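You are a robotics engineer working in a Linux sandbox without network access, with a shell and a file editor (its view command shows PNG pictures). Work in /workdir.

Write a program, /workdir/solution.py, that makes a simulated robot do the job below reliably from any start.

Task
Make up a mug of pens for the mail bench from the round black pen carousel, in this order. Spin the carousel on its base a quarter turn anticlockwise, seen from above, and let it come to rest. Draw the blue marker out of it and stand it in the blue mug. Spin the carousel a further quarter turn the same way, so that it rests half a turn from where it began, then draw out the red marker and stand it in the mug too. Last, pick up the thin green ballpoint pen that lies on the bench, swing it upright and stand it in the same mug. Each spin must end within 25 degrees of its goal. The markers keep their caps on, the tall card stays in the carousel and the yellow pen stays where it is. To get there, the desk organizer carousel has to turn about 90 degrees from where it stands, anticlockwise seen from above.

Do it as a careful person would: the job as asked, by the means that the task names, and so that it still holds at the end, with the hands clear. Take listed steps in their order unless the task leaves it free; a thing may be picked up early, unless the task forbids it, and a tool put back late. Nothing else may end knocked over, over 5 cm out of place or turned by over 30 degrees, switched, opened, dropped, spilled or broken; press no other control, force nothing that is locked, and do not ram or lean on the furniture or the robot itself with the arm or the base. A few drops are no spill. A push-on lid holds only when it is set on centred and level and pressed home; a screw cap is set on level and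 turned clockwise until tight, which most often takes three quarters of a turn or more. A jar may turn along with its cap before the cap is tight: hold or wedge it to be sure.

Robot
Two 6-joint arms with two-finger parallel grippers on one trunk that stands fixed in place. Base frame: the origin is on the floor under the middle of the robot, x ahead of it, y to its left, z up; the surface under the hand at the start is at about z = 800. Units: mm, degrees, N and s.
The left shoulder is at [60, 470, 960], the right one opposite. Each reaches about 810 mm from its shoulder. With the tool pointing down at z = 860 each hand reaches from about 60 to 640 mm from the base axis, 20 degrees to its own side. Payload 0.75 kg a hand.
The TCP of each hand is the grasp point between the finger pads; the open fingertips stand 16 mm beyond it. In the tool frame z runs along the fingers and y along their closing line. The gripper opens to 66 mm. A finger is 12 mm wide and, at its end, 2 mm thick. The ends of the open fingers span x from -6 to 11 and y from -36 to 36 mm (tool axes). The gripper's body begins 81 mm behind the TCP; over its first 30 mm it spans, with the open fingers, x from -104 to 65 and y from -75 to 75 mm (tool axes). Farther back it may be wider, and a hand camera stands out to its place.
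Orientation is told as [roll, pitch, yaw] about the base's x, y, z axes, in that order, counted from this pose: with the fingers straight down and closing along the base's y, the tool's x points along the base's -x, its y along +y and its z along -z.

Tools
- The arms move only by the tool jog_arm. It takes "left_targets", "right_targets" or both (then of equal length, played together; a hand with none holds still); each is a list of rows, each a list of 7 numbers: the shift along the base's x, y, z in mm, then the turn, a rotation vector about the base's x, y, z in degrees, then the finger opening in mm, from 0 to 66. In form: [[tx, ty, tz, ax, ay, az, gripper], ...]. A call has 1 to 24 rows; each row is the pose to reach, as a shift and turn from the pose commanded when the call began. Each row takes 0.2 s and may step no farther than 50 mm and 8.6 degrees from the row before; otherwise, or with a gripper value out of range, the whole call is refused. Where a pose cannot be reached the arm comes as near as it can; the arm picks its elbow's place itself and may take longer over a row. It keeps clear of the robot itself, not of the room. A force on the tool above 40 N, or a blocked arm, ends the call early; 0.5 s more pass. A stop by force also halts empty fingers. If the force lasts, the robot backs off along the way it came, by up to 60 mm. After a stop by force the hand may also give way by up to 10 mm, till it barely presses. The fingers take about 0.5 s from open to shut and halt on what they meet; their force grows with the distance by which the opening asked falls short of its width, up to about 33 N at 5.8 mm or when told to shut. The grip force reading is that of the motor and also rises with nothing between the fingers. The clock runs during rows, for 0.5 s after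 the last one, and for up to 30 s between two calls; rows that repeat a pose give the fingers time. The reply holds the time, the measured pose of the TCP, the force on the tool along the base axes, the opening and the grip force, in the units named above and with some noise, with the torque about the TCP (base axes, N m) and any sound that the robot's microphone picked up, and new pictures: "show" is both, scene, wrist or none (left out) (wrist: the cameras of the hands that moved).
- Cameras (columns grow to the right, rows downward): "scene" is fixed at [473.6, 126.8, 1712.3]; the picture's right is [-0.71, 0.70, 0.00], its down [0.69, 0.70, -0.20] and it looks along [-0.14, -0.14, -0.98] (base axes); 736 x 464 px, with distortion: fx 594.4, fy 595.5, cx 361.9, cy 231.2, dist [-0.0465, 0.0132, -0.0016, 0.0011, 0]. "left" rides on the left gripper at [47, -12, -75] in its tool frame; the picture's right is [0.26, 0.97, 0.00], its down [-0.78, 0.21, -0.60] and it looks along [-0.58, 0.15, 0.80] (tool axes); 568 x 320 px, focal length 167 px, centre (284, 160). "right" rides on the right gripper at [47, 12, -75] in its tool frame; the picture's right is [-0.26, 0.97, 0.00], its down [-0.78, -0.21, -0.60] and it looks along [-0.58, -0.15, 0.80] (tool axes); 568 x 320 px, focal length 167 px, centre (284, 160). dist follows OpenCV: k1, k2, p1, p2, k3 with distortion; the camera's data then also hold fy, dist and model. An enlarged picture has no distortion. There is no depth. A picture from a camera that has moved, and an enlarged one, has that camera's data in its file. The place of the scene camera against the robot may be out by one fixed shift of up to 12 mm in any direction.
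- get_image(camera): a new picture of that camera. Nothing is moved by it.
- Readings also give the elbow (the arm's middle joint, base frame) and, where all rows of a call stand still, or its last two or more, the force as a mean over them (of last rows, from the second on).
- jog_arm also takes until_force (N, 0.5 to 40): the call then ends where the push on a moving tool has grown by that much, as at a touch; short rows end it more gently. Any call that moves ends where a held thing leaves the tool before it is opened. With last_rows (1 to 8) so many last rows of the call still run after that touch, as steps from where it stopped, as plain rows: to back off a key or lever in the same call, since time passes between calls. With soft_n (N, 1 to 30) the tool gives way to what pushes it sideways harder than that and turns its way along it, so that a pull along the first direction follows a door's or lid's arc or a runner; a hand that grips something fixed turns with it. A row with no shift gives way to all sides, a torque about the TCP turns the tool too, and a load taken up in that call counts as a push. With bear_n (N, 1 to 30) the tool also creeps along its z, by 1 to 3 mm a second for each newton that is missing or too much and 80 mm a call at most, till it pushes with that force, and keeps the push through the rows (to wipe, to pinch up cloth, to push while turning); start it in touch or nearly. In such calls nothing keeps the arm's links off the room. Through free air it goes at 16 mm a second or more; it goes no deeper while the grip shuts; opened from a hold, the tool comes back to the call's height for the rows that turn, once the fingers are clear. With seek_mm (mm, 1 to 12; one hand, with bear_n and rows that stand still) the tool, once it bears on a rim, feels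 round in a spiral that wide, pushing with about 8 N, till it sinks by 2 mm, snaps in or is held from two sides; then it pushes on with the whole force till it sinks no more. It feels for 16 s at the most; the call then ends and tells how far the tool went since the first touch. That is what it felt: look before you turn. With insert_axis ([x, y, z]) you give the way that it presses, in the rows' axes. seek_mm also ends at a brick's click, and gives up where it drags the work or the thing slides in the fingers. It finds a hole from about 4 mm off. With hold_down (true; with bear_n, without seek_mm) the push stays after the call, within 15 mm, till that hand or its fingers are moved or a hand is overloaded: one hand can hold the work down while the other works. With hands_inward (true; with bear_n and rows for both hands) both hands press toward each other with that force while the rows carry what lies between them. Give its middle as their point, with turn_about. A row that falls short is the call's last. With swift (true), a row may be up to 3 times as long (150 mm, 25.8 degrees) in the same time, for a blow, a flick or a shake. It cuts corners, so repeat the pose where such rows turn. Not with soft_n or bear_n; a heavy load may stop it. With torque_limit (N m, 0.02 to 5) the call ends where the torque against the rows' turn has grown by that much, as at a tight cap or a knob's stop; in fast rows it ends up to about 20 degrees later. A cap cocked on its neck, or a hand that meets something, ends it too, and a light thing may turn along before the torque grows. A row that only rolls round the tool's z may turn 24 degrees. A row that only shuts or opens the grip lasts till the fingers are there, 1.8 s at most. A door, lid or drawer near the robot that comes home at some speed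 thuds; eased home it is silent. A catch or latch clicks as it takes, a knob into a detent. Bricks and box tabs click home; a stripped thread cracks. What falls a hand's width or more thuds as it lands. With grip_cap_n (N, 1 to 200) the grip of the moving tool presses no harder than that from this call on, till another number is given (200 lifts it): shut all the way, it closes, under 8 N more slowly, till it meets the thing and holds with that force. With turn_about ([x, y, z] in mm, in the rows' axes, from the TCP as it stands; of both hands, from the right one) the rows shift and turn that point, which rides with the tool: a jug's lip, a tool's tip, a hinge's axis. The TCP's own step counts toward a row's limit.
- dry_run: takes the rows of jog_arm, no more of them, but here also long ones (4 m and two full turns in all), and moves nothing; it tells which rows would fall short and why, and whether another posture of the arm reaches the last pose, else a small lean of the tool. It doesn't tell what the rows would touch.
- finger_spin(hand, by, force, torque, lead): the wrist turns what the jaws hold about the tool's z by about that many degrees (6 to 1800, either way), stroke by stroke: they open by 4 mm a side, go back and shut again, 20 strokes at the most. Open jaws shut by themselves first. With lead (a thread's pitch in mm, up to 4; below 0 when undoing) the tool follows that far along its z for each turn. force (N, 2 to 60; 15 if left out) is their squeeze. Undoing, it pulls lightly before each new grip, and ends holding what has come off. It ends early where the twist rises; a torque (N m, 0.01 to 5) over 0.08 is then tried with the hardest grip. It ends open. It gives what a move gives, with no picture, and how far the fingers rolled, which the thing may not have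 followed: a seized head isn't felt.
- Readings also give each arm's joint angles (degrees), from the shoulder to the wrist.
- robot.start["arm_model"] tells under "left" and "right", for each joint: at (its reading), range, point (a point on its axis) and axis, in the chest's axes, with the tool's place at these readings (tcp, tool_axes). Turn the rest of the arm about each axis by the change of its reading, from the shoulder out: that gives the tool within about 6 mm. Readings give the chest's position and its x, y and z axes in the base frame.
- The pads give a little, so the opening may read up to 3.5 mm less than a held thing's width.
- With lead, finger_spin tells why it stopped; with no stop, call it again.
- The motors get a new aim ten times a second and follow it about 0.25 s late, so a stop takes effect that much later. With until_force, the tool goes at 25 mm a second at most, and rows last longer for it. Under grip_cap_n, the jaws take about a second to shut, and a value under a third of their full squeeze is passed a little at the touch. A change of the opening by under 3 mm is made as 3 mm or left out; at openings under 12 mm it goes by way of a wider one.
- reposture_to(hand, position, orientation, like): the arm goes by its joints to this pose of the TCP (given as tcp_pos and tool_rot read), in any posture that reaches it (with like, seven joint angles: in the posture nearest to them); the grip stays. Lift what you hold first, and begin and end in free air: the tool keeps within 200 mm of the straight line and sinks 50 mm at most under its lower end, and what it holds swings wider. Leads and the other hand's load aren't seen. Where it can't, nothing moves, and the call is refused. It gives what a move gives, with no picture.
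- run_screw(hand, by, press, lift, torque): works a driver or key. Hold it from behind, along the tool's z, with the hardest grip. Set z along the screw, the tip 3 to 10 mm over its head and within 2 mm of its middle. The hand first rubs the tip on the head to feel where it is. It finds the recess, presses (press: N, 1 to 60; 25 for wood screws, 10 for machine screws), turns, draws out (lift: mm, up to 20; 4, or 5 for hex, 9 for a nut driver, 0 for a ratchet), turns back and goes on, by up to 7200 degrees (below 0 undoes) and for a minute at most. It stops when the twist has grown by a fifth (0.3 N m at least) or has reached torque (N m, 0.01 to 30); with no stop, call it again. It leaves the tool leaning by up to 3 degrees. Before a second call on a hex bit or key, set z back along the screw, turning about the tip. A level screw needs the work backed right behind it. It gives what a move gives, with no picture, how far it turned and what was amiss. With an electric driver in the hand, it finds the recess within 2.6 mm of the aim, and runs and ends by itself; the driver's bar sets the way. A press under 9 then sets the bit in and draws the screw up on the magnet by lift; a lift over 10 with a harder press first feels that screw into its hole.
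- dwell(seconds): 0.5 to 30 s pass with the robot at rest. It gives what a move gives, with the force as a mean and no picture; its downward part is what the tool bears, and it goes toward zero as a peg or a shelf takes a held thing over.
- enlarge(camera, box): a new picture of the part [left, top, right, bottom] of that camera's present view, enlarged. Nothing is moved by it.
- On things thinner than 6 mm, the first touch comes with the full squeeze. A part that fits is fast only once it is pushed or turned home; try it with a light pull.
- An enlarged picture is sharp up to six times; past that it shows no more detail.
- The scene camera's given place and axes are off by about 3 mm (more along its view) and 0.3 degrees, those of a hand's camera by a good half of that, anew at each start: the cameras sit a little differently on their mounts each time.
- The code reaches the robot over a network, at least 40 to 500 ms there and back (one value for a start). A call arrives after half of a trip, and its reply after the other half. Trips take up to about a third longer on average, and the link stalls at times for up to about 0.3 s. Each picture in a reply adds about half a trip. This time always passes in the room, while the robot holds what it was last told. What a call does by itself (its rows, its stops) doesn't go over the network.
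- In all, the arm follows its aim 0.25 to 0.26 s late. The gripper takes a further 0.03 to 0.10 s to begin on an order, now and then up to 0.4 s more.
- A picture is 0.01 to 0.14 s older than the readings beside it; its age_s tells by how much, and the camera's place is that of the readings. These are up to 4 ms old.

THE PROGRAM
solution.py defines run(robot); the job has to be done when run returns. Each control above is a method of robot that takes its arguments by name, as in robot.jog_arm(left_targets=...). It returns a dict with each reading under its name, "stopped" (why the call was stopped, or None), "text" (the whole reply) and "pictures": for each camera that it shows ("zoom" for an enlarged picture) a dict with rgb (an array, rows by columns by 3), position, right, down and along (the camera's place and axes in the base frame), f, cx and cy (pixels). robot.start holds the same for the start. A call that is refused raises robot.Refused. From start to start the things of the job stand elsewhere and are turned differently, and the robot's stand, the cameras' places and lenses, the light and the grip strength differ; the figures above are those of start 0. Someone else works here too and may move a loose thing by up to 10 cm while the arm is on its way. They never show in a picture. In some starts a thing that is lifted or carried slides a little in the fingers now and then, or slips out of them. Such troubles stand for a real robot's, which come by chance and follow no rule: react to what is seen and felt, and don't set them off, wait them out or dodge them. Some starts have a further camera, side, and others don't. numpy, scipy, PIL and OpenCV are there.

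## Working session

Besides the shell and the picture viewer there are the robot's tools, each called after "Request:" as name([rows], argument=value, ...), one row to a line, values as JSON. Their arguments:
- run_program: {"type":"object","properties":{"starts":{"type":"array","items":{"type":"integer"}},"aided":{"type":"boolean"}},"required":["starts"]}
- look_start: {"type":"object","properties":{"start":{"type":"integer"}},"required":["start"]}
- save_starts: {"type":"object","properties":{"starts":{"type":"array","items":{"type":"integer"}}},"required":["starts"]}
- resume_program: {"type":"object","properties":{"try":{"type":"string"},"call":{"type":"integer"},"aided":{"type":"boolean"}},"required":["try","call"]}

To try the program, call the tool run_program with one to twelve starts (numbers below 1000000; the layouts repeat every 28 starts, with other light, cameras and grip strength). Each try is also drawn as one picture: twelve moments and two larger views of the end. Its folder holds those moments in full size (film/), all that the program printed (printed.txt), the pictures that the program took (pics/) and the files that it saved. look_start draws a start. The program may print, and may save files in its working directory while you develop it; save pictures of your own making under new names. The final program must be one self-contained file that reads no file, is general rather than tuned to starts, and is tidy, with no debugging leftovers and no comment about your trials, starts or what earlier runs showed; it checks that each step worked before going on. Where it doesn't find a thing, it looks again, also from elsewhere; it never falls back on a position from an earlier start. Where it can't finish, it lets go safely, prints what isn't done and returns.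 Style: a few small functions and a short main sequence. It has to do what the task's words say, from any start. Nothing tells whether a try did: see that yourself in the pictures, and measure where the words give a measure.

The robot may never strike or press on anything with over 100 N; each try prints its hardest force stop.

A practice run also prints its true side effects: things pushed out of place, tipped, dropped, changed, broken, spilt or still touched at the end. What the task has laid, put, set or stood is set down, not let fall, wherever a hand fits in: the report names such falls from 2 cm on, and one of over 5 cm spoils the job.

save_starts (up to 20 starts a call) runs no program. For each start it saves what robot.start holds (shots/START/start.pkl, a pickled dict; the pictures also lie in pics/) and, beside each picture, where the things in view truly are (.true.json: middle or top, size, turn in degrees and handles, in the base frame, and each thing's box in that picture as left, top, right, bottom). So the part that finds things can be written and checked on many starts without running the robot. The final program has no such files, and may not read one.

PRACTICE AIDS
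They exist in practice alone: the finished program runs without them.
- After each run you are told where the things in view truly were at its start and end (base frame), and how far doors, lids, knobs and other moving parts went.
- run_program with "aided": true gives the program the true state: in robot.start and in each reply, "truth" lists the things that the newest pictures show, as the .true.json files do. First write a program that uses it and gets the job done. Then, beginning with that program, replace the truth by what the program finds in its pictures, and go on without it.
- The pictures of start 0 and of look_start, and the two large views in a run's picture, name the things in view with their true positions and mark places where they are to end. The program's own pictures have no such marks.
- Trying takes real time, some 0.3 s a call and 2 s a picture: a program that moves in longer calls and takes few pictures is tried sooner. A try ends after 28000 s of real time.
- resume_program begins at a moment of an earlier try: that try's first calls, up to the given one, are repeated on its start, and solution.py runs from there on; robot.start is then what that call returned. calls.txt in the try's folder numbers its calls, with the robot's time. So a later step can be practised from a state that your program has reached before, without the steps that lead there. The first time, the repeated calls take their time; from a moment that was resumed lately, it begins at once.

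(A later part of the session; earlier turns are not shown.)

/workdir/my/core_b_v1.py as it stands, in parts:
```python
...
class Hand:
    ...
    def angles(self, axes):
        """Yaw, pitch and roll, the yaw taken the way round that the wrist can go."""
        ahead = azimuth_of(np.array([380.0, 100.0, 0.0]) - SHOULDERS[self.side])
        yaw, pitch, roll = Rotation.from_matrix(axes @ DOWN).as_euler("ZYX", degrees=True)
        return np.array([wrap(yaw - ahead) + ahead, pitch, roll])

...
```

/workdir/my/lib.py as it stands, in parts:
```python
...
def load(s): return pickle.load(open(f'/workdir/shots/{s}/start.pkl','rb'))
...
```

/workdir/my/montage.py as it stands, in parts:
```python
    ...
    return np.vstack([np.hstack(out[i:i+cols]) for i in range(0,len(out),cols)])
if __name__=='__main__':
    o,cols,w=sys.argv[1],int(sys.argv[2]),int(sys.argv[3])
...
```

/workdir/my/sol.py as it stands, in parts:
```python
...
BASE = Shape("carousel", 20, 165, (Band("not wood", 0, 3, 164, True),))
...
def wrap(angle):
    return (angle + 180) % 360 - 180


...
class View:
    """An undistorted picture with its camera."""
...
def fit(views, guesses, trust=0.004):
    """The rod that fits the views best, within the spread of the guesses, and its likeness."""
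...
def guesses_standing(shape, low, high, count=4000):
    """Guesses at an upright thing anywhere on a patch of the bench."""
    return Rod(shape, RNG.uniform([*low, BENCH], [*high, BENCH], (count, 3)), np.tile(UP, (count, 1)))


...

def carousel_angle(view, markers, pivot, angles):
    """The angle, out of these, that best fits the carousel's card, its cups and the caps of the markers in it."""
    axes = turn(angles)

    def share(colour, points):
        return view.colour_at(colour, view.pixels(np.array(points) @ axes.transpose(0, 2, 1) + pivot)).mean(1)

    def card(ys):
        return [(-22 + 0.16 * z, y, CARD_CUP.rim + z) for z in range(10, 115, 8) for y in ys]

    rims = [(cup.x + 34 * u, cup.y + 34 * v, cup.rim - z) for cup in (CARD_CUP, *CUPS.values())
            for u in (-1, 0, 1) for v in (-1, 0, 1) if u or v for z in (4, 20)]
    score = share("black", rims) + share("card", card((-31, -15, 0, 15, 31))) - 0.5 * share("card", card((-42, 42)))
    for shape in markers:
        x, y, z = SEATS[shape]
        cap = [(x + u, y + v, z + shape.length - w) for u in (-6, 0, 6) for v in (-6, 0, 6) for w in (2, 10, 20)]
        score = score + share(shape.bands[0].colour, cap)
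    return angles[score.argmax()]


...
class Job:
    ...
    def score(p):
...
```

Request:
run_program(starts=[840627,632439,910381,887574,719489,606080,511852,385872,503926])

```text
start 840627: the program ran to its end; ended at 400 s after 256 calls; force stops 0; side effects: none; picture: runs/024_start840627/film.png
truly, at the start (base frame, mm): desk organizer carousel middle [608.0, -31.0, 900.0], turned to 0.0 degrees (shut 0.0, open 360.0); marker pen middle [640.0, 60.0, 914.0], turned 180.0 degrees; mug top [410.0, 223.0, 807.0], turned 111.0 degrees; marker pen middle [610.0, -120.0, 914.0], turned 180.0 degrees; ballpoint pen middle [342.0, 49.0, 805.0], turned 85.0 degrees; ballpoint pen middle [347.0, -105.0, 805.0], turned -180.0 degrees; rate chart middle [549.0, -30.0, 999.0], turned 90.0 degrees; marker cap middle [610.0, -120.0, 1001.0], turned 180.0 degrees; mug middle [403.0, 240.0, 847.0], turned 111.0 degrees; desk organizer middle [580.0, -30.0, 810.0], turned 90.0 degrees; marker cap middle [640.0, 60.0, 1001.0], turned 180.0 degrees; mail bench middle drawer middle [491.0, 0.0, 675.0], slid to 0.0 (shut 0.0, open 357.0); parcel middle [650.0, -290.0, 830.0], turned -94.0 degrees; envelope middle [420.0, -500.0, 801.0], turned 90.0 degrees
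truly, at the end (base frame, mm): desk organizer carousel middle [552.0, -33.0, 900.0], turned to 188.5 degrees (shut 0.0, open 360.0); marker pen middle [430.0, 223.0, 886.0], turned -24.0 degrees; mug top [410.0, 223.0, 807.0], turned 111.0 degrees; marker pen middle [427.0, 206.0, 889.0], turned 64.0 degrees; ballpoint pen middle [401.0, 242.0, 877.0], turned 29.0 degrees; envelope middle [420.0, -500.0, 801.0], turned 90.0 degrees; marker cap middle [475.0, 218.0, 961.0], turned -24.0 degrees; marker cap middle [466.0, 202.0, 967.0], turned 64.0 degrees; envelope middle [420.0, 600.0, 801.0], turned 90.0 degrees; mug middle [403.0, 240.0, 847.0], turned 111.0 degrees; ballpoint pen middle [347.0, -105.0, 805.0], turned -180.0 degrees
truly, parts that move: desk organizer carousel turns from 0 (shut) to 360 (open) degrees: 0 at the start, 0 to 188.5 on the way, 188.5 at the end; mail bench middle drawer slides from 0 (shut) to 357 (open) mm: 0 at the start, 0 to 0 on the way, 0 at the end; postage meter zero key slides from 0 (shut) to 3 (open) mm: -0 at the start, -0 to -0 on the way, -0 at the end; postage meter ink cover turns from 0 (shut) to 100 (open) degrees: -0 at the start, -0 to -0 on the way, -0 at the end; postage meter start key slides from 0 (shut) to 3 (open) mm: -0 at the start, -0 to -0 on the way, -0 at the end
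The carousel rests 96 degrees round from where it began.
The blue marker stands in the mug.
The carousel rests 187 degrees round from where it began.
The red marker stands in the mug.
The green pen stands in the mug.
The carousel rests 184 degrees round from where it began.
The job is done.

start 632439: the program ran to its end; ended at 383 s after 250 calls; force stops 0; side effects: none; picture: runs/024_start632439/film.png
truly, at the start (base frame, mm): desk organizer carousel middle [558.0, -31.0, 900.0], turned to 0.0 degrees (shut 0.0, open 360.0); marker pen middle [590.0, 60.0, 914.0], turned -180.0 degrees; mug top [402.0, 252.0, 807.0], turned -55.0 degrees; marker pen middle [560.0, -120.0, 914.0], turned -180.0 degrees; ballpoint pen middle [315.0, 90.0, 805.0], turned 78.0 degrees; rate chart middle [499.0, -30.0, 999.0], turned 90.0 degrees; marker cap middle [560.0, -120.0, 1001.0], turned -180.0 degrees; mug middle [412.0, 238.0, 847.0], turned -55.0 degrees; ballpoint pen middle [297.0, -105.0, 805.0], turned -180.0 degrees; marker cap middle [590.0, 60.0, 1001.0], turned -180.0 degrees; desk organizer middle [530.0, -30.0, 810.0], turned 90.0 degrees; parcel middle [600.0, -290.0, 830.0], turned -94.0 degrees; mail bench middle drawer middle [441.0, 0.0, 675.0], slid to 0.0 (shut 0.0, open 357.0); clipped report middle [590.0, 310.0, 801.0], turned -180.0 degrees; envelope middle [370.0, -500.0, 801.0], turned 90.0 degrees; parcel middle [610.0, -470.0, 835.0], turned -84.0 degrees
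truly, at the end (base frame, mm): desk organizer carousel middle [502.0, -29.0, 900.0], turned to 180.8 degrees (shut 0.0, open 360.0); marker pen middle [428.0, 252.0, 892.0], turned -83.0 degrees; mug top [402.0, 252.0, 807.0], turned -55.0 degrees; marker pen middle [407.0, 227.0, 891.0], turned 91.0 degrees; ballpoint pen middle [399.0, 264.0, 877.0], turned 39.0 degrees; envelope middle [370.0, -500.0, 801.0], turned 90.0 degrees; marker cap middle [449.0, 227.0, 973.0], turned -83.0 degrees; marker cap middle [436.0, 210.0, 972.0], turned 91.0 degrees; envelope middle [370.0, 600.0, 801.0], turned 90.0 degrees; mug middle [412.0, 238.0, 847.0], turned -55.0 degrees; ballpoint pen middle [297.0, -105.0, 805.0], turned -180.0 degrees; weighing dish middle [390.0, -700.0, 821.0], turned 90.0 degrees
truly, parts that move: desk organizer carousel turns from 0 (shut) to 360 (open) degrees: 0 at the start, 0 to 180.8 on the way, 180.8 at the end; mail bench middle drawer slides from 0 (shut) to 357 (open) mm: 0 at the start, 0 to 0 on the way, 0 at the end; postage meter ink cover turns from 0 (shut) to 100 (open) degrees: -0 at the start, -0 to -0 on the way, -0 at the end; postage meter start key slides from 0 (shut) to 3 (open) mm: -0 at the start, -0 to -0 on the way, -0 at the end; postage meter zero key slides from 0 (shut) to 3 (open) mm: -0 at the start, -0 to -0 on the way, -0 at the end; mail bench left drawer slides from 0 (shut) to 357 (open) mm: 0 at the start, 0 to 0 on the way, 0 at the end
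The carousel rests 86 degrees round from where it began.
The blue marker stands in the mug.
The carousel rests 180 degrees round from where it began.
The red marker stands in the mug.
The green pen stands in the mug.
The carousel rests 174 degrees round from where it began.
The job is done.

start 910381: the program ran to its end; ended at 423 s after 247 calls; force stops 0; side effects: none; picture: runs/024_start910381/film.png
truly, at the start (base frame, mm): desk organizer carousel middle [558.0, -31.0, 900.0], turned to 0.0 degrees (shut 0.0, open 360.0); marker pen middle [590.0, 60.0, 914.0], turned 180.0 degrees; mug top [424.0, 200.0, 807.0], turned 0.0 degrees; marker pen middle [560.0, -120.0, 914.0], turned 180.0 degrees; ballpoint pen middle [276.0, 209.0, 805.0], turned -96.0 degrees; mug middle [442.0, 200.0, 847.0], turned 0.0 degrees; weighing dish middle [390.0, -700.0, 821.0], turned 90.0 degrees; marker cap middle [590.0, 60.0, 1001.0], turned 180.0 degrees; clipped report middle [590.0, 310.0, 801.0], turned -180.0 degrees; open mailing carton middle [390.0, -880.0, 835.0], turned -90.0 degrees; rate chart middle [499.0, -30.0, 999.0], turned 90.0 degrees; envelope middle [370.0, -500.0, 801.0], turned 90.0 degrees; seed packet middle [600.0, -660.0, 801.0], turned -90.0 degrees; seed packet middle [600.0, -750.0, 801.0], turned -94.0 degrees; desk organizer middle [530.0, -30.0, 810.0], turned 90.0 degrees; seed packet middle [600.0, -840.0, 801.0], turned -86.0 degrees
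truly, at the end (base frame, mm): desk organizer carousel middle [502.0, -32.0, 900.0], turned to 185.7 degrees (shut 0.0, open 360.0); marker pen middle [444.0, 200.0, 886.0], turned -36.0 degrees; mug top [424.0, 200.0, 807.0], turned 0.0 degrees; marker pen middle [443.0, 183.0, 891.0], turned 83.0 degrees; ballpoint pen middle [418.0, 212.0, 877.0], turned 91.0 degrees; envelope middle [370.0, -500.0, 801.0], turned 90.0 degrees; envelope middle [370.0, 600.0, 801.0], turned 90.0 degrees; marker cap middle [490.0, 204.0, 960.0], turned -36.0 degrees; marker cap middle [478.0, 187.0, 971.0], turned 83.0 degrees; ballpoint pen middle [297.0, -105.0, 805.0], turned -180.0 degrees; weighing dish middle [390.0, -700.0, 821.0], turned 90.0 degrees; mug middle [442.0, 200.0, 847.0], turned 0.0 degrees; parcel middle [610.0, -470.0, 835.0], turned -84.0 degrees
truly, parts that move: desk organizer carousel turns from 0 (shut) to 360 (open) degrees: 0 at the start, 0 to 185.7 on the way, 185.7 at the end; mail bench right drawer slides from 0 (shut) to 357 (open) mm: 0 at the start, 0 to 0 on the way, 0 at the end; mail bench middle drawer slides from 0 (shut) to 357 (open) mm: 0 at the start, 0 to 0 on the way, 0 at the end; postage meter clear key slides from 0 (shut) to 3 (open) mm: -0 at the start, -0 to -0 on the way, -0 at the end; postage meter zero key slides from 0 (shut) to 3 (open) mm: -0 at the start, -0 to -0 on the way, -0 at the end; postage meter start key slides from 0 (shut) to 3 (open) mm: -0 at the start, -0 to -0 on the way, -0 at the end
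The carousel rests 91 degrees round from where it began.
The blue marker stands in the mug.
The carousel rests 185 degrees round from where it began.
The red marker stands in the mug.
The green pen stands in the mug.
The carousel rests 186 degrees round from where it began.
The job is done.

start 887574: the program ran to its end; ended at 416 s after 267 calls; force stops 0; side effects: none; picture: runs/024_start887574/film.png
truly, at the start (base frame, mm): desk organizer carousel middle [608.0, -31.0, 900.0], turned to 0.0 degrees (shut 0.0, open 360.0); marker pen middle [640.0, 60.0, 914.0], turned -180.0 degrees; mug top [458.0, 300.0, 807.0], turned -74.0 degrees; marker pen middle [610.0, -120.0, 914.0], turned -180.0 degrees; ballpoint pen middle [379.0, 166.0, 805.0], turned -177.0 degrees; ballpoint pen middle [347.0, -105.0, 805.0], turned -180.0 degrees; rate chart middle [549.0, -30.0, 999.0], turned 90.0 degrees; marker cap middle [610.0, -120.0, 1001.0], turned -180.0 degrees; desk organizer middle [580.0, -30.0, 810.0], turned 90.0 degrees; mug middle [463.0, 283.0, 847.0], turned -74.0 degrees; marker cap middle [640.0, 60.0, 1001.0], turned -180.0 degrees; mail bench middle drawer middle [491.0, 0.0, 675.0], slid to 0.0 (shut 0.0, open 357.0); parcel middle [650.0, -290.0, 830.0], turned -94.0 degrees; envelope middle [420.0, -500.0, 801.0], turned 90.0 degrees
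truly, at the end (base frame, mm): desk organizer carousel middle [552.0, -30.0, 900.0], turned to 182.6 degrees (shut 0.0, open 360.0); marker pen middle [474.0, 314.0, 886.0], turned -49.0 degrees; mug top [455.0, 307.0, 807.0], turned -73.0 degrees; marker pen middle [477.0, 297.0, 889.0], turned 50.0 degrees; ballpoint pen middle [468.0, 330.0, 876.0], turned -12.0 degrees; marker cap middle [519.0, 323.0, 960.0], turned -49.0 degrees; marker cap middle [516.0, 305.0, 966.0], turned 50.0 degrees; envelope middle [420.0, -500.0, 801.0], turned 90.0 degrees; envelope middle [420.0, 600.0, 801.0], turned 90.0 degrees; mug middle [460.0, 290.0, 847.0], turned -73.0 degrees; ballpoint pen middle [347.0, -105.0, 805.0], turned -180.0 degrees
truly, parts that move: desk organizer carousel turns from 0 (shut) to 360 (open) degrees: 0 at the start, 0 to 182.6 on the way, 182.6 at the end; mail bench middle drawer slides from 0 (shut) to 357 (open) mm: 0 at the start, 0 to 0 on the way, 0 at the end; postage meter ink cover turns from 0 (shut) to 100 (open) degrees: -0 at the start, -0 to -0 on the way, -0 at the end; postage meter start key slides from 0 (shut) to 3 (open) mm: -0 at the start, -0 to -0 on the way, -0 at the end; postage meter zero key slides from 0 (shut) to 3 (open) mm: -0 at the start, -0 to -0 on the way, -0 at the end; mail bench left drawer slides from 0 (shut) to 357 (open) mm: 0 at the start, 0 to 0 on the way, 0 at the end
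The carousel rests 87 degrees round from where it began.
The blue marker stands in the mug.
The carousel rests 183 degrees round from where it began.
The red marker stands in the mug.
The green pen stands in the mug.
The carousel rests 187 degrees round from where it began.
The job is done.

start 719489: the program ran to its end; ended at 394 s after 254 calls; force stops 0; side effects: none; picture: runs/024_start719489/film.png
truly, at the start (base frame, mm): desk organizer carousel middle [608.0, -31.0, 900.0], turned to 0.0 degrees (shut 0.0, open 360.0); marker pen middle [640.0, 60.0, 914.0], turned 180.0 degrees; mug top [484.0, 239.0, 807.0], turned -108.0 degrees; marker pen middle [610.0, -120.0, 914.0], turned 180.0 degrees; ballpoint pen middle [334.0, 5.0, 805.0], turned -78.0 degrees; rate chart middle [549.0, -30.0, 999.0], turned 90.0 degrees; ballpoint pen middle [347.0, -105.0, 805.0], turned -180.0 degrees; mug middle [479.0, 222.0, 847.0], turned -108.0 degrees; marker cap middle [610.0, -120.0, 1001.0], turned 180.0 degrees; marker cap middle [640.0, 60.0, 1001.0], turned 180.0 degrees; desk organizer middle [580.0, -30.0, 810.0], turned 90.0 degrees; mail bench middle drawer middle [491.0, 0.0, 675.0], slid to 0.0 (shut 0.0, open 357.0); clipped report middle [640.0, 310.0, 801.0], turned -180.0 degrees; parcel middle [650.0, -290.0, 830.0], turned -94.0 degrees
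truly, at the end (base frame, mm): desk organizer carousel middle [552.0, -29.0, 900.0], turned to 179.8 degrees (shut 0.0, open 360.0); marker pen middle [505.0, 237.0, 886.0], turned -31.0 degrees; mug top [484.0, 239.0, 807.0], turned -108.0 degrees; marker pen middle [499.0, 221.0, 889.0], turned 47.0 degrees; ballpoint pen middle [504.0, 251.0, 875.0], turned 166.0 degrees; envelope middle [420.0, -500.0, 801.0], turned 90.0 degrees; envelope middle [420.0, 600.0, 801.0], turned 90.0 degrees; marker cap middle [538.0, 212.0, 966.0], turned 47.0 degrees; marker cap middle [549.0, 227.0, 960.0], turned -31.0 degrees; ballpoint pen middle [347.0, -105.0, 805.0], turned -180.0 degrees; mug middle [479.0, 222.0, 847.0], turned -108.0 degrees
truly, parts that move: desk organizer carousel turns from 0 (shut) to 360 (open) degrees: 0 at the start, 0 to 179.8 on the way, 179.8 at the end; mail bench middle drawer slides from 0 (shut) to 357 (open) mm: 0 at the start, 0 to 0 on the way, 0 at the end; postage meter zero key slides from 0 (shut) to 3 (open) mm: -0 at the start, -0 to -0 on the way, -0 at the end; postage meter clear key slides from 0 (shut) to 3 (open) mm: -0 at the start, -0 to -0 on the way, -0 at the end; postage meter ink cover turns from 0 (shut) to 100 (open) degrees: -0 at the start, -0 to -0 on the way, -0 at the end; postage meter start key slides from 0 (shut) to 3 (open) mm: -0 at the start, -0 to -0 on the way, -0 at the end; mail bench left drawer slides from 0 (shut) to 357 (open) mm: 0 at the start, 0 to 0 on the way, 0 at the end
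The carousel rests 93 degrees round from where it began.
The blue marker stands in the mug.
The carousel rests 181 degrees round from where it began.
The red marker stands in the mug.
The green pen stands in the mug.
The carousel rests 181 degrees round from where it began.
The job is done.

start 606080: the program ran to its end; ended at 426 s after 260 calls; force stops 0; side effects: none; picture: runs/024_start606080/film.png
truly, at the start (base frame, mm): desk organizer carousel middle [608.0, -31.0, 900.0], turned to 0.0 degrees (shut 0.0, open 360.0); marker pen middle [640.0, 60.0, 914.0], turned 180.0 degrees; mug top [470.0, 234.0, 807.0], turned 134.0 degrees; marker pen middle [610.0, -120.0, 914.0], turned 180.0 degrees; ballpoint pen middle [350.0, 174.0, 805.0], turned 105.0 degrees; mug middle [458.0, 247.0, 847.0], turned 134.0 degrees; ballpoint pen middle [347.0, -105.0, 805.0], turned -180.0 degrees; rate chart middle [549.0, -30.0, 999.0], turned 90.0 degrees; marker cap middle [640.0, 60.0, 1001.0], turned 180.0 degrees; marker cap middle [610.0, -120.0, 1001.0], turned 180.0 degrees; desk organizer middle [580.0, -30.0, 810.0], turned 90.0 degrees; clipped report middle [640.0, 310.0, 801.0], turned -180.0 degrees; mail bench middle drawer middle [491.0, 0.0, 675.0], slid to 0.0 (shut 0.0, open 357.0)
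truly, at the end (base frame, mm): desk organizer carousel middle [552.0, -29.0, 900.0], turned to 180.1 degrees (shut 0.0, open 360.0); marker pen middle [490.0, 231.0, 886.0], turned -48.0 degrees; mug top [470.0, 234.0, 807.0], turned 134.0 degrees; marker pen middle [485.0, 214.0, 890.0], turned 46.0 degrees; ballpoint pen middle [464.0, 249.0, 877.0], turned -12.0 degrees; envelope middle [420.0, -500.0, 801.0], turned 90.0 degrees; envelope middle [420.0, 600.0, 801.0], turned 90.0 degrees; marker cap middle [523.0, 208.0, 968.0], turned 46.0 degrees; marker cap middle [535.0, 224.0, 960.0], turned -48.0 degrees; mug middle [458.0, 247.0, 847.0], turned 134.0 degrees; ballpoint pen middle [347.0, -105.0, 805.0], turned -180.0 degrees
truly, parts that move: desk organizer carousel turns from 0 (shut) to 360 (open) degrees: 0 at the start, 0 to 180.1 on the way, 180.1 at the end; mail bench middle drawer slides from 0 (shut) to 357 (open) mm: 0 at the start, 0 to 0 on the way, 0 at the end; postage meter zero key slides from 0 (shut) to 3 (open) mm: -0 at the start, -0 to -0 on the way, -0 at the end; postage meter clear key slides from 0 (shut) to 3 (open) mm: -0 at the start, -0 to -0 on the way, -0 at the end; postage meter ink cover turns from 0 (shut) to 100 (open) degrees: -0 at the start, -0 to -0 on the way, -0 at the end; postage meter start key slides from 0 (shut) to 3 (open) mm: -0 at the start, -0 to -0 on the way, -0 at the end; mail bench left drawer slides from 0 (shut) to 357 (open) mm: 0 at the start, 0 to 0 on the way, 0 at the end
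The carousel rests 86 degrees round from where it began.
The blue marker stands in the mug.
The carousel rests 181 degrees round from where it began.
The red marker stands in the mug.
The green pen stands in the mug.
The carousel rests 178 degrees round from where it began.
The job is done.

start 511852: the program ran to its end; ended at 557 s after 295 calls; force stops 0; side effects: none; picture: runs/024_start511852/film.png
truly, at the start (base frame, mm): desk organizer carousel middle [608.0, -31.0, 900.0], turned to 0.0 degrees (shut 0.0, open 360.0); marker pen middle [640.0, 60.0, 914.0], turned 180.0 degrees; mug top [467.0, 296.0, 807.0], turned -118.0 degrees; marker pen middle [610.0, -120.0, 914.0], turned 180.0 degrees; ballpoint pen middle [339.0, 75.0, 805.0], turned -129.0 degrees; ballpoint pen middle [347.0, -105.0, 805.0], turned -180.0 degrees; rate chart middle [549.0, -30.0, 999.0], turned 90.0 degrees; marker cap middle [610.0, -120.0, 1001.0], turned 180.0 degrees; mug middle [459.0, 280.0, 847.0], turned -118.0 degrees; desk organizer middle [580.0, -30.0, 810.0], turned 90.0 degrees; marker cap middle [640.0, 60.0, 1001.0], turned 180.0 degrees; mail bench middle drawer middle [491.0, 0.0, 675.0], slid to 0.0 (shut 0.0, open 357.0); parcel middle [650.0, -290.0, 830.0], turned -94.0 degrees; envelope middle [420.0, -500.0, 801.0], turned 90.0 degrees
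truly, at the end (base frame, mm): desk organizer carousel middle [556.0, -48.0, 900.0], turned to 252.1 degrees (shut 0.0, open 360.0); marker pen middle [493.0, 300.0, 892.0], turned -34.0 degrees; mug top [467.0, 296.0, 807.0], turned -118.0 degrees; marker pen middle [487.0, 283.0, 889.0], turned 42.0 degrees; ballpoint pen middle [472.0, 301.0, 875.0], turned -10.0 degrees; marker cap middle [521.0, 310.0, 974.0], turned -34.0 degrees; envelope middle [420.0, -500.0, 801.0], turned 90.0 degrees; marker cap middle [526.0, 286.0, 967.0], turned 42.0 degrees; envelope middle [420.0, 600.0, 801.0], turned 90.0 degrees; mug middle [458.0, 280.0, 847.0], turned -118.0 degrees; ballpoint pen middle [347.0, -105.0, 805.0], turned -180.0 degrees
truly, parts that move: desk organizer carousel turns from 0 (shut) to 360 (open) degrees: 0 at the start, 0 to 287.5 on the way, 252.1 at the end; mail bench middle drawer slides from 0 (shut) to 357 (open) mm: 0 at the start, 0 to 0 on the way, 0 at the end; postage meter zero key slides from 0 (shut) to 3 (open) mm: -0 at the start, -0 to -0 on the way, -0 at the end; postage meter ink cover turns from 0 (shut) to 100 (open) degrees: -0 at the start, -0 to -0 on the way, -0 at the end; postage meter start key slides from 0 (shut) to 3 (open) mm: -0 at the start, -0 to -0 on the way, -0 at the end; mail bench left drawer slides from 0 (shut) to 357 (open) mm: 0 at the start, 0 to 0 on the way, 0 at the end
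The carousel rests 92 degrees round from where it began.
The blue marker stands in the mug.
The carousel rests 178 degrees round from where it began.
The red marker stands in the mug.
The green pen stands in the mug.
Setback while trying to see that the carousel still rests at half a turn: the carousel has turned too far
Setback while trying to see that the carousel still rests at half a turn: the carousel has turned too far
Setback while trying to see that the carousel still rests at half a turn: the carousel has turned too far
Setback while trying to see that the carousel still rests at half a turn: the carousel has turned too far
Setback while trying to see that the carousel still rests at half a turn: the carousel has turned too far
Setback while trying to see that the carousel still rests at half a turn: the carousel has turned too far
Not done: see that the carousel still rests at half a turn

start 385872: the program ran to its end; ended at 470 s after 252 calls; force stops 0; side effects: none; picture: runs/024_start385872/film.png
truly, at the start (base frame, mm): desk organizer carousel middle [558.0, 19.0, 900.0], turned to 0.0 degrees (shut 0.0, open 360.0); marker pen middle [590.0, 110.0, 914.0], turned 180.0 degrees; mug top [401.0, 294.0, 807.0], turned 36.0 degrees; marker pen middle [560.0, -70.0, 914.0], turned 180.0 degrees; ballpoint pen middle [296.0, 138.0, 805.0], turned 87.0 degrees; rate chart middle [499.0, 20.0, 999.0], turned 90.0 degrees; marker cap middle [560.0, -70.0, 1001.0], turned 180.0 degrees; ballpoint pen middle [297.0, -55.0, 805.0], turned -180.0 degrees; desk organizer middle [530.0, 20.0, 810.0], turned 90.0 degrees; marker cap middle [590.0, 110.0, 1001.0], turned 180.0 degrees; parcel middle [600.0, -240.0, 830.0], turned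 -94.0 degrees; mug middle [415.0, 305.0, 847.0], turned 36.0 degrees; mail bench middle drawer middle [441.0, 50.0, 675.0], slid to 0.0 (shut 0.0, open 357.0); envelope middle [370.0, -450.0, 801.0], turned 90.0 degrees
truly, at the end (base frame, mm): desk organizer carousel middle [502.0, 21.0, 900.0], turned to 180.5 degrees (shut 0.0, open 360.0); marker pen middle [421.0, 289.0, 886.0], turned -16.0 degrees; marker pen middle [415.0, 274.0, 890.0], turned 72.0 degrees; ballpoint pen middle [414.0, 314.0, 877.0], turned -159.0 degrees; marker cap middle [451.0, 267.0, 970.0], turned 72.0 degrees; marker cap middle [466.0, 277.0, 960.0], turned -16.0 degrees; envelope middle [370.0, -450.0, 801.0], turned 90.0 degrees; mug middle [415.0, 305.0, 847.0], turned 36.0 degrees; envelope middle [370.0, 650.0, 801.0], turned 90.0 degrees; weighing dish middle [390.0, -650.0, 821.0], turned 90.0 degrees; parcel middle [610.0, -420.0, 835.0], turned -84.0 degrees
truly, parts that move: desk organizer carousel turns from 0 (shut) to 360 (open) degrees: 0 at the start, 0 to 180.5 on the way, 180.5 at the end; mail bench middle drawer slides from 0 (shut) to 357 (open) mm: 0 at the start, 0 to 0 on the way, 0 at the end; postage meter ink cover turns from 0 (shut) to 100 (open) degrees: -0 at the start, -0 to -0 on the way, -0 at the end; postage meter start key slides from 0 (shut) to 3 (open) mm: -0 at the start, -0 to -0 on the way, -0 at the end; postage meter zero key slides from 0 (shut) to 3 (open) mm: -0 at the start, -0 to -0 on the way, -0 at the end; mail bench left drawer slides from 0 (shut) to 357 (open) mm: 0 at the start, 0 to 0 on the way, 0 at the end
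The carousel rests 94 degrees round from where it began.
The blue marker stands in the mug.
The carousel rests 181 degrees round from where it began.
The red marker stands in the mug.
The green pen stands in the mug.
The carousel rests 182 degrees round from where it began.
The job is done.

start 503926: the program ran to its end; ended at 430 s after 259 calls; force stops 0; side effects: none; picture: runs/024_start503926/film.png
truly, at the start (base frame, mm): desk organizer carousel middle [608.0, -31.0, 900.0], turned to 0.0 degrees (shut 0.0, open 360.0); marker pen middle [640.0, 60.0, 914.0], turned 180.0 degrees; marker pen middle [610.0, -120.0, 914.0], turned 180.0 degrees; ballpoint pen middle [400.0, 100.0, 805.0], turned 180.0 degrees; weighing dish middle [440.0, -700.0, 821.0], turned 90.0 degrees; mug middle [430.0, 217.0, 847.0], turned -27.0 degrees; rate chart middle [549.0, -30.0, 999.0], turned 90.0 degrees; open mailing carton middle [440.0, -880.0, 835.0], turned -90.0 degrees; envelope middle [420.0, -500.0, 801.0], turned 90.0 degrees; marker cap middle [640.0, 60.0, 1001.0], turned 180.0 degrees; ballpoint pen middle [347.0, -105.0, 805.0], turned -180.0 degrees; marker cap middle [610.0, -120.0, 1001.0], turned 180.0 degrees; seed packet middle [650.0, -660.0, 801.0], turned -90.0 degrees; seed packet middle [650.0, -750.0, 801.0], turned -94.0 degrees; desk organizer middle [580.0, -30.0, 810.0], turned 90.0 degrees; mail bench right drawer middle [491.0, -606.0, 675.0], slid to 0.0 (shut 0.0, open 357.0)
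truly, at the end (base frame, mm): desk organizer carousel middle [552.0, -32.0, 900.0], turned to 185.3 degrees (shut 0.0, open 360.0); marker pen middle [434.0, 222.0, 886.0], turned -27.0 degrees; marker pen middle [429.0, 206.0, 889.0], turned 37.0 degrees; ballpoint pen middle [401.0, 240.0, 871.0], turned -175.0 degrees; envelope middle [420.0, -500.0, 801.0], turned 90.0 degrees; marker cap middle [478.0, 212.0, 960.0], turned -27.0 degrees; envelope middle [420.0, 600.0, 801.0], turned 90.0 degrees; marker cap middle [467.0, 198.0, 967.0], turned 37.0 degrees; mug middle [430.0, 217.0, 847.0], turned -27.0 degrees; ballpoint pen middle [347.0, -105.0, 805.0], turned -180.0 degrees
truly, parts that move: desk organizer carousel turns from 0 (shut) to 360 (open) degrees: 0 at the start, 0 to 185.3 on the way, 185.3 at the end; mail bench right drawer slides from 0 (shut) to 357 (open) mm: 0 at the start, 0 to 0 on the way, 0 at the end; mail bench middle drawer slides from 0 (shut) to 357 (open) mm: 0 at the start, 0 to 0 on the way, 0 at the end; postage meter start key slides from 0 (shut) to 3 (open) mm: -0 at the start, -0 to -0 on the way, -0 at the end; postage meter ink cover turns from 0 (shut) to 100 (open) degrees: -0 at the start, -0 to -0 on the way, -0 at the end; postage meter zero key slides from 0 (shut) to 3 (open) mm: -0 at the start, -0 to -0 on the way, -0 at the end; mail bench left drawer slides from 0 (shut) to 357 (open) mm: 0 at the start, 0 to 0 on the way, 0 at the end
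The carousel rests 89 degrees round from where it began.
The blue marker stands in the mug.
The carousel rests 187 degrees round from where it began.
The red marker stands in the mug.
The green pen stands in the mug.
The carousel rests 187 degrees round from where it began.
The job is done.
```

View /workdir/runs/024_start511852/film.png

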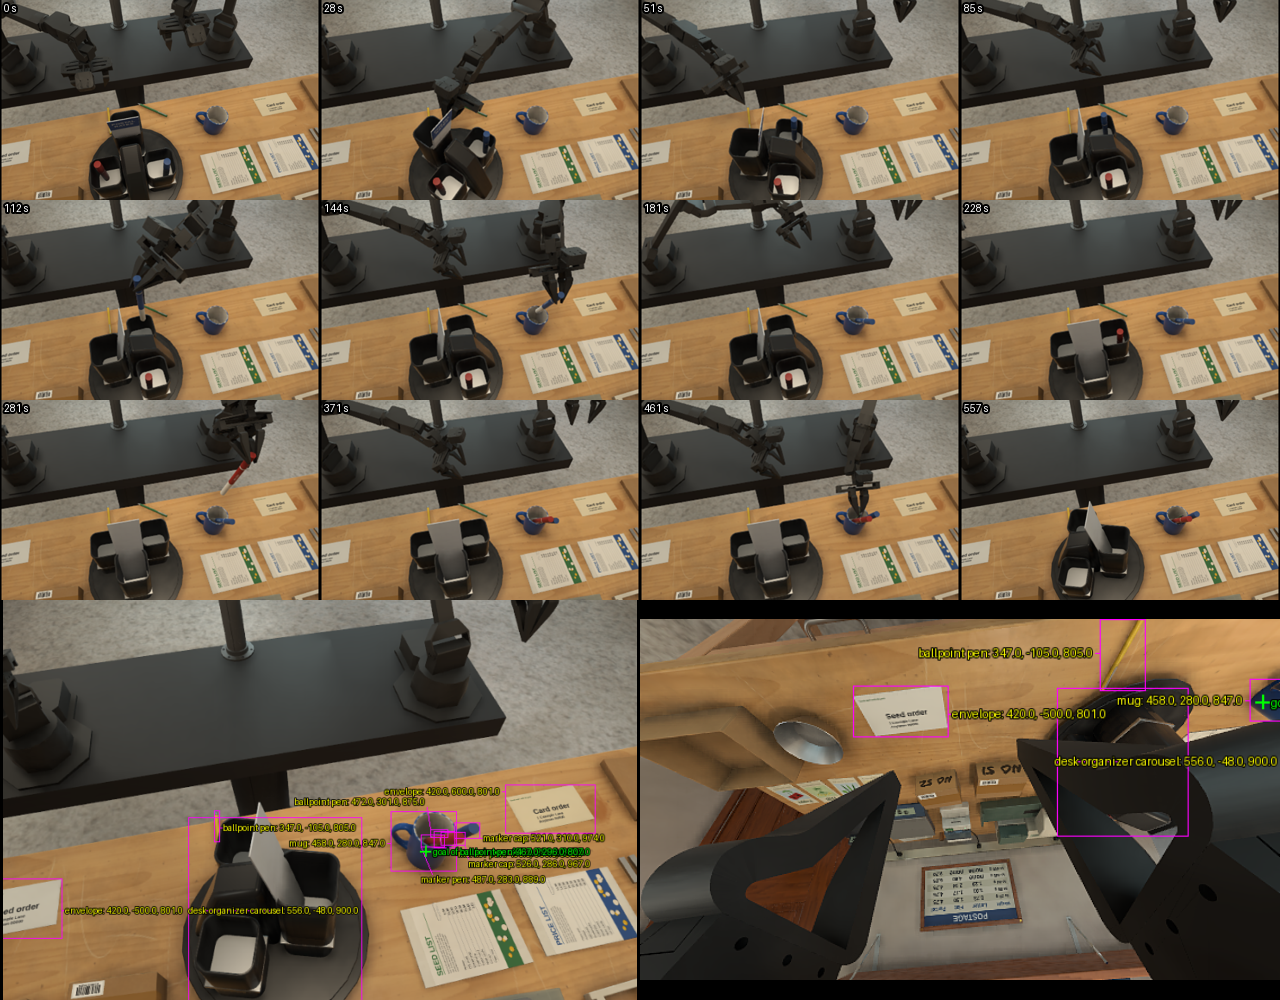

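```bash
cd /workdir/runs/024_start511852 && ls; ls pics | tail -50 | tr '\n' ' '; tail -52 calls.txt | cut -c1-150
```

```text
calls.txt
film
film.png
pics
printed.txt
solution.py
286_zoom.json 286_zoom.png 287_zoom.json 287_zoom.png 288_zoom.json 288_zoom.png 290_zoom.json 290_zoom.png 294_zoom.json 294_zoom.png 297_zoom.json 297_zoom.png 298_zoom.json 298_zoom.png 301_zoom.json 301_zoom.png 304_zoom.json 304_zoom.png 309_zoom.json 309_zoom.png 313_zoom.json 313_zoom.png 316_zoom.json 316_zoom.png 320_zoom.json 320_zoom.png 329_zoom.json 329_zoom.png 330_zoom.json 330_zoom.png 331_zoom.json 331_zoom.png 332_zoom.json 332_zoom.png 333_zoom.json 333_zoom.png 334_zoom.json 334_zoom.png 335_zoom.json 335_zoom.png 336_zoom.json 336_zoom.png 337_zoom.json 337_zoom.png 338_zoom.json 338_zoom.png 339_zoom.json 339_zoom.png 340_zoom.json 340_zoom.png 244 477.5 s enlarge
245 478.3 s enlarge
246 479.0 s enlarge
247 483.4 s jog_arm
248 483.8 s enlarge
249 486.7 s jog_arm
250 488.0 s jog_arm
251 488.4 s enlarge
252 493.9 s jog_arm
253 495.2 s jog_arm
254 495.7 s enlarge
255 496.5 s enlarge
256 498.9 s jog_arm
257 502.4 s jog_arm
258 502.9 s enlarge
259 505.4 s jog_arm
260 508.6 s jog_arm
261 509.0 s enlarge
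262 511.4 s jog_arm
263 513.5 s jog_arm
264 515.5 s jog_arm
265 516.0 s enlarge
266 518.2 s jog_arm
267 520.2 s jog_arm
268 522.1 s jog_arm
269 522.5 s enlarge
270 524.9 s jog_arm
271 526.8 s jog_arm
272 527.3 s enlarge
273 529.2 s jog_arm
274 530.6 s jog_arm
275 532.0 s jog_arm
276 532.4 s enlarge
277 533.9 s jog_arm
278 535.1 s jog_arm
279 536.2 s jog_arm
280 538.8 s jog_arm
281 540.7 s jog_arm
282 543.8 s jog_arm
283 548.3 s jog_arm
284 548.8 s enlarge
285 549.6 s enlarge
286 550.2 s enlarge
287 551.1 s enlarge
288 551.7 s enlarge
289 552.5 s enlarge
290 553.2 s enlarge
291 554.0 s enlarge
292 554.7 s enlarge
293 555.5 s enlarge
294 556.1 s enlarge
295 557.0 s enlarge
```

```bash
cd /workdir && export OMP_NUM_THREADS=1; cat runs/024_start511852/pics/298_zoom.json; echo; cat > my/t_ang1.py <<'EOF'
import sys,json; sys.path.insert(0,'/workdir/my')
from sol import *
np.set_printoptions(precision=2,suppress=True,linewidth=220)
def pic(run,n):
    j=json.load(open(f'/workdir/runs/{run}/pics/{n}_zoom.json')); j['rgb']=cv2.imread(f'/workdir/runs/{run}/pics/{n}_zoom.png')[...,::-1].copy(); return j
p=pic('024_start511852',298); v=View(p)
b,s=fit([v],guesses_standing(BASE,(540,-70),(620,10),2000)); print(b.foot,s)
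piv=b.foot*(1,1,0)
print(carousel_angle(v,[],piv,np.arange(-90.,270)), carousel_angle(v,[],piv,np.arange(145.,216)))
im=np.hstack([p['rgb'][...,::-1]]+[cv2.cvtColor((255*v.maps[k]).astype(np.uint8),cv2.COLOR_GRAY2BGR) for k in('card','black')])
cv2.imwrite('/tmp/ang.png',cv2.resize(im,None,fx=1300/im.shape[1],fy=1300/im.shape[1]))
EOF
python3 my/t_ang1.py
```

```text
{"position": [825.9, -5.7, 1600.1], "right": [0.2062, 0.9785, 0.0], "down": [0.8074, -0.1702, -0.5649], "along": [-0.5527, 0.1165, -0.8252], "f": 801.2, "cx": 498.6, "cy": 89.7, "age_s": 0.121}
[582.4  -31.31 800.  ] 0.3294132341895208
3.0 176.0
```

View /tmp/ang.png

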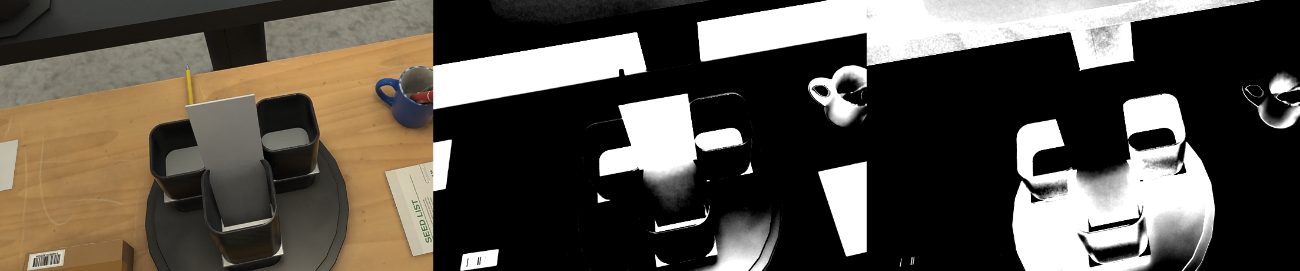

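```bash
cd /workdir && export OMP_NUM_THREADS=1; ls runs/*/log.pkl | wc -l; ls -d runs/*/pics | wc -l; ls shots | wc -l; cat > my/angset.py <<'EOF'
import sys,json,glob,os,pickle; sys.path.insert(0,'/workdir/my')
from sol import *
S=[]
END={'387645':181.7,'245109':177,'400751':180.1,'739361':178.8,'234780':174.5,'171198':184.6,'165384':179.3,'433939':180.4,'966942':179.7,'840627':188.5,'632439':180.8,'910381':185.7,'887574':182.6,'719489':179.8,'606080':180.1,'511852':178,'385872':180.5,'503926':185.3}
def add(name,p,true):
    v=View(p); b,s=fit([v],guesses_standing(BASE,(500,-110),(610,50),2000))
    S.append((name,dict(p,rgb=cv2.imencode('.png',p['rgb'])[1]),b.foot*(1,1,0),true)); print(name,b.foot.round(),round(s,2),true,flush=True)
for run in sorted(glob.glob('/workdir/runs/02[34]*')):
    fs=sorted(glob.glob(run+'/pics/*_zoom.png')); st=run.split('start')[-1]
    if not fs: continue
    f=run+'/pics/298_zoom.png' if st=='511852' else fs[-1]
    j=json.load(open(f[:-3]+'json')); j['rgb']=cv2.imread(f)[...,::-1].copy(); add(os.path.basename(run),j,END[st])
for f in sorted(glob.glob('/workdir/runs/*/log.pkl')):
    name=f.split('/')[-2]
    if int(name[:3]) not in (13,14,15,16,17,18,21): continue
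    try: L=pickle.load(open(f,'rb'))
    except Exception as e: print(name,e); continue
    pics=[e for e in L if e['kind']=='pic']
    if pics[-1]['cam']!='scene': continue
    e=pics[-1]; t=[x['now'] for x in e['truth'] if 'carousel' in x['name'] and 'now' in x]
    add(name,dict(e['pic'],rgb=cv2.imdecode(e['pic']['rgb'],1)),t[0] if t else None)
pickle.dump(S,open('/workdir/my/angset.pkl','wb')); print(len(S))
EOF
python3 my/angset.py | tail -70
```

```text
87
18
40
023_start165384 [584.  20. 800.] 0.25 179.3
023_start171198 [532.  16. 800.] 0.25 184.6
023_start234780 [534. -27. 800.] 0.32 174.5
023_start245109 [580.  25. 800.] 0.47 177
023_start387645 [530.  18. 800.] 0.5 181.7
023_start400751 [527. -87. 800.] 0.56 180.1
023_start433939 [531. -31. 800.] 0.82 180.4
023_start739361 [532. -27. 800.] 0.73 178.8
023_start966942 [576. -31. 800.] 0.65 179.7
024_start385872 [531.  20. 800.] 0.55 180.5
024_start503926 [580. -37. 800.] 0.65 185.3
024_start511852 [582. -31. 800.] 0.33 178
024_start606080 [583. -29. 800.] 0.3 180.1
024_start632439 [525. -26. 800.] 0.33 180.8
024_start719489 [578. -28. 800.] 0.42 179.8
024_start840627 [576. -29. 800.] 0.32 188.5
024_start887574 [576. -27. 800.] 0.46 182.6
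024_start910381 [523. -28. 800.] 0.68 185.7
014_start14 [528. -28. 800.] 0.47 179.8
014_start16 [584.  20. 800.] 0.78 179.1
014_start17 [530. -27. 800.] 0.4 183.7
014_start18 [586. -32. 800.] 0.58 175.5
014_start19 [580. -33. 800.] 0.59 168.8
014_start20 [580. -31. 800.] 0.46 178.0
015_start21 [533. -32. 800.] 0.62 172.1
015_start22 [525. -28. 800.] 0.48 181.2
015_start23 [529. -36. 800.] 0.45 179.4
015_start24 [529. -33. 800.] 0.71 179.4
015_start25 [578.  23. 800.] 0.3 179.9
015_start26 [528.  18. 800.] 0.76 179.5
015_start43 [502. -86. 800.] 0.61 176.0
015_start44 [579.  21. 800.] 0.76 179.0
015_start47 [591. -40. 800.] 0.27 171.2
016_start1003 [532. -23. 800.] 0.54 181.4
016_start20417 [582. -31. 800.] 0.42 173.4
016_start21 [532. -32. 800.] 0.62 178.3
016_start27 [527.  19. 800.] 0.51 178.7
016_start301288 [532. -38. 800.] 0.74 184.9
016_start43 [518. -85. 800.] 0.62 184.1
016_start47 [580. -35. 800.] 0.35 167.2
016_start480022 [578. -30. 800.] 0.69 187.9
016_start5150 [527.  16. 800.] 0.65 177.8
016_start64123 [528. -29. 800.] 0.76 180.7
016_start777001 [571. -34. 800.] 0.84 176.3
016_start912345 [535. -40. 800.] 0.73 178.0
017_start1 [579. -34. 800.] 0.47 175.6
017_start10 [579. -24. 800.] 0.28 170.7
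017_start11 [590. -29. 800.] 0.53 180.8
018_start101 [539. -43. 800.] 0.53 None
018_start1010 [571. -32. 800.] 0.69 None
018_start1111 [583. -29. 800.] 0.34 None
018_start1212 [526. -39. 800.] 0.62 None
018_start202 [533.  16. 800.] 0.63 None
018_start303 [529. -35. 800.] 0.33 None
018_start404 [574. -28. 800.] 0.46 None
018_start505 [582. -34. 800.] 0.43 None
018_start606 [579. -22. 800.] 0.62 None
018_start707 [543.  15. 800.] 0.44 None
018_start808 [528. -33. 800.] 0.34 None
018_start909 [527.  18. 800.] 0.49 None
021_start0 [530. -32. 800.] 0.66 176.8
021_start1 [579. -34. 800.] 0.45 176.2
021_start27 [527.  19. 800.] 0.5 180.8
021_start47 [582. -36. 800.] 0.3 186.4
021_start707 [525.  20. 800.] 0.44 182.1
65
```

```bash
cd /workdir && export OMP_NUM_THREADS=1; cat > my/t_ang.py <<'EOF'
import sys,pickle,inspect; sys.path.insert(0,'/workdir/my')
import sol; from sol import *
exec(inspect.getsource(carousel_angle).replace('def carousel_angle','def scores').replace('return angles[score.argmax()]','return score'))
if __name__=='__main__':
    A=np.arange(-90.,270); R=[]
    for name,p,piv,true in pickle.load(open('/workdir/my/angset.pkl','rb')):
        v=View(dict(p,rgb=cv2.imdecode(p['rgb'],1))); s=scores(v,[],piv,A); t=true or 180; d=np.abs(wrap(A-t))
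        ok=s[d<=12].max(); w=d<=45
        R.append((ok-s[(d>17)&w].max(),name,A[w][s[w].argmax()]-t,ok,ok-s[(d>17)&(d<=70)].max(),ok-s[d>70].max()))
    print('err: std %.1f max %.0f'%(np.std([r[2] for r in R]),np.max([abs(r[2]) for r in R])))
    for r in sorted(R)[:14]: print('margin45 %.2f %-17s err %4.0f score %.2f margin70 %.2f flip %.2f'%r)
    print(np.round(sorted(r[5] for r in R)[:12],2))
EOF
python3 my/t_ang.py
```

```text
err: std 3.6 max 13
margin45 0.09 023_start171198   err    0 score 1.32 margin70 0.09 flip 0.01
margin45 0.11 023_start387645   err    6 score 1.59 margin70 0.11 flip 0.18
margin45 0.13 016_start47       err   -3 score 1.55 margin70 0.13 flip 0.09
margin45 0.15 024_start511852   err   -2 score 1.55 margin70 0.15 flip -0.01
margin45 0.15 014_start14       err    1 score 1.58 margin70 0.15 flip 0.12
margin45 0.16 021_start47       err   -1 score 1.61 margin70 0.16 flip 0.01
margin45 0.16 018_start1111     err   -1 score 1.49 margin70 0.16 flip 0.05
margin45 0.16 023_start165384   err   -5 score 1.74 margin70 0.16 flip 0.21
margin45 0.16 024_start606080   err   -3 score 1.70 margin70 0.16 flip 0.12
margin45 0.17 024_start632439   err   -7 score 1.57 margin70 0.17 flip 0.06
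margin45 0.18 018_start404      err   -4 score 1.57 margin70 0.18 flip 0.16
margin45 0.18 018_start303      err    4 score 1.73 margin70 0.18 flip 0.11
margin45 0.19 016_start5150     err   -3 score 1.38 margin70 0.12 flip 0.17
margin45 0.19 015_start23       err    3 score 1.52 margin70 0.15 flip 0.28
[-0.01  0.01  0.01  0.02  0.02  0.05  0.06  0.06  0.07  0.09  0.1   0.11]
```

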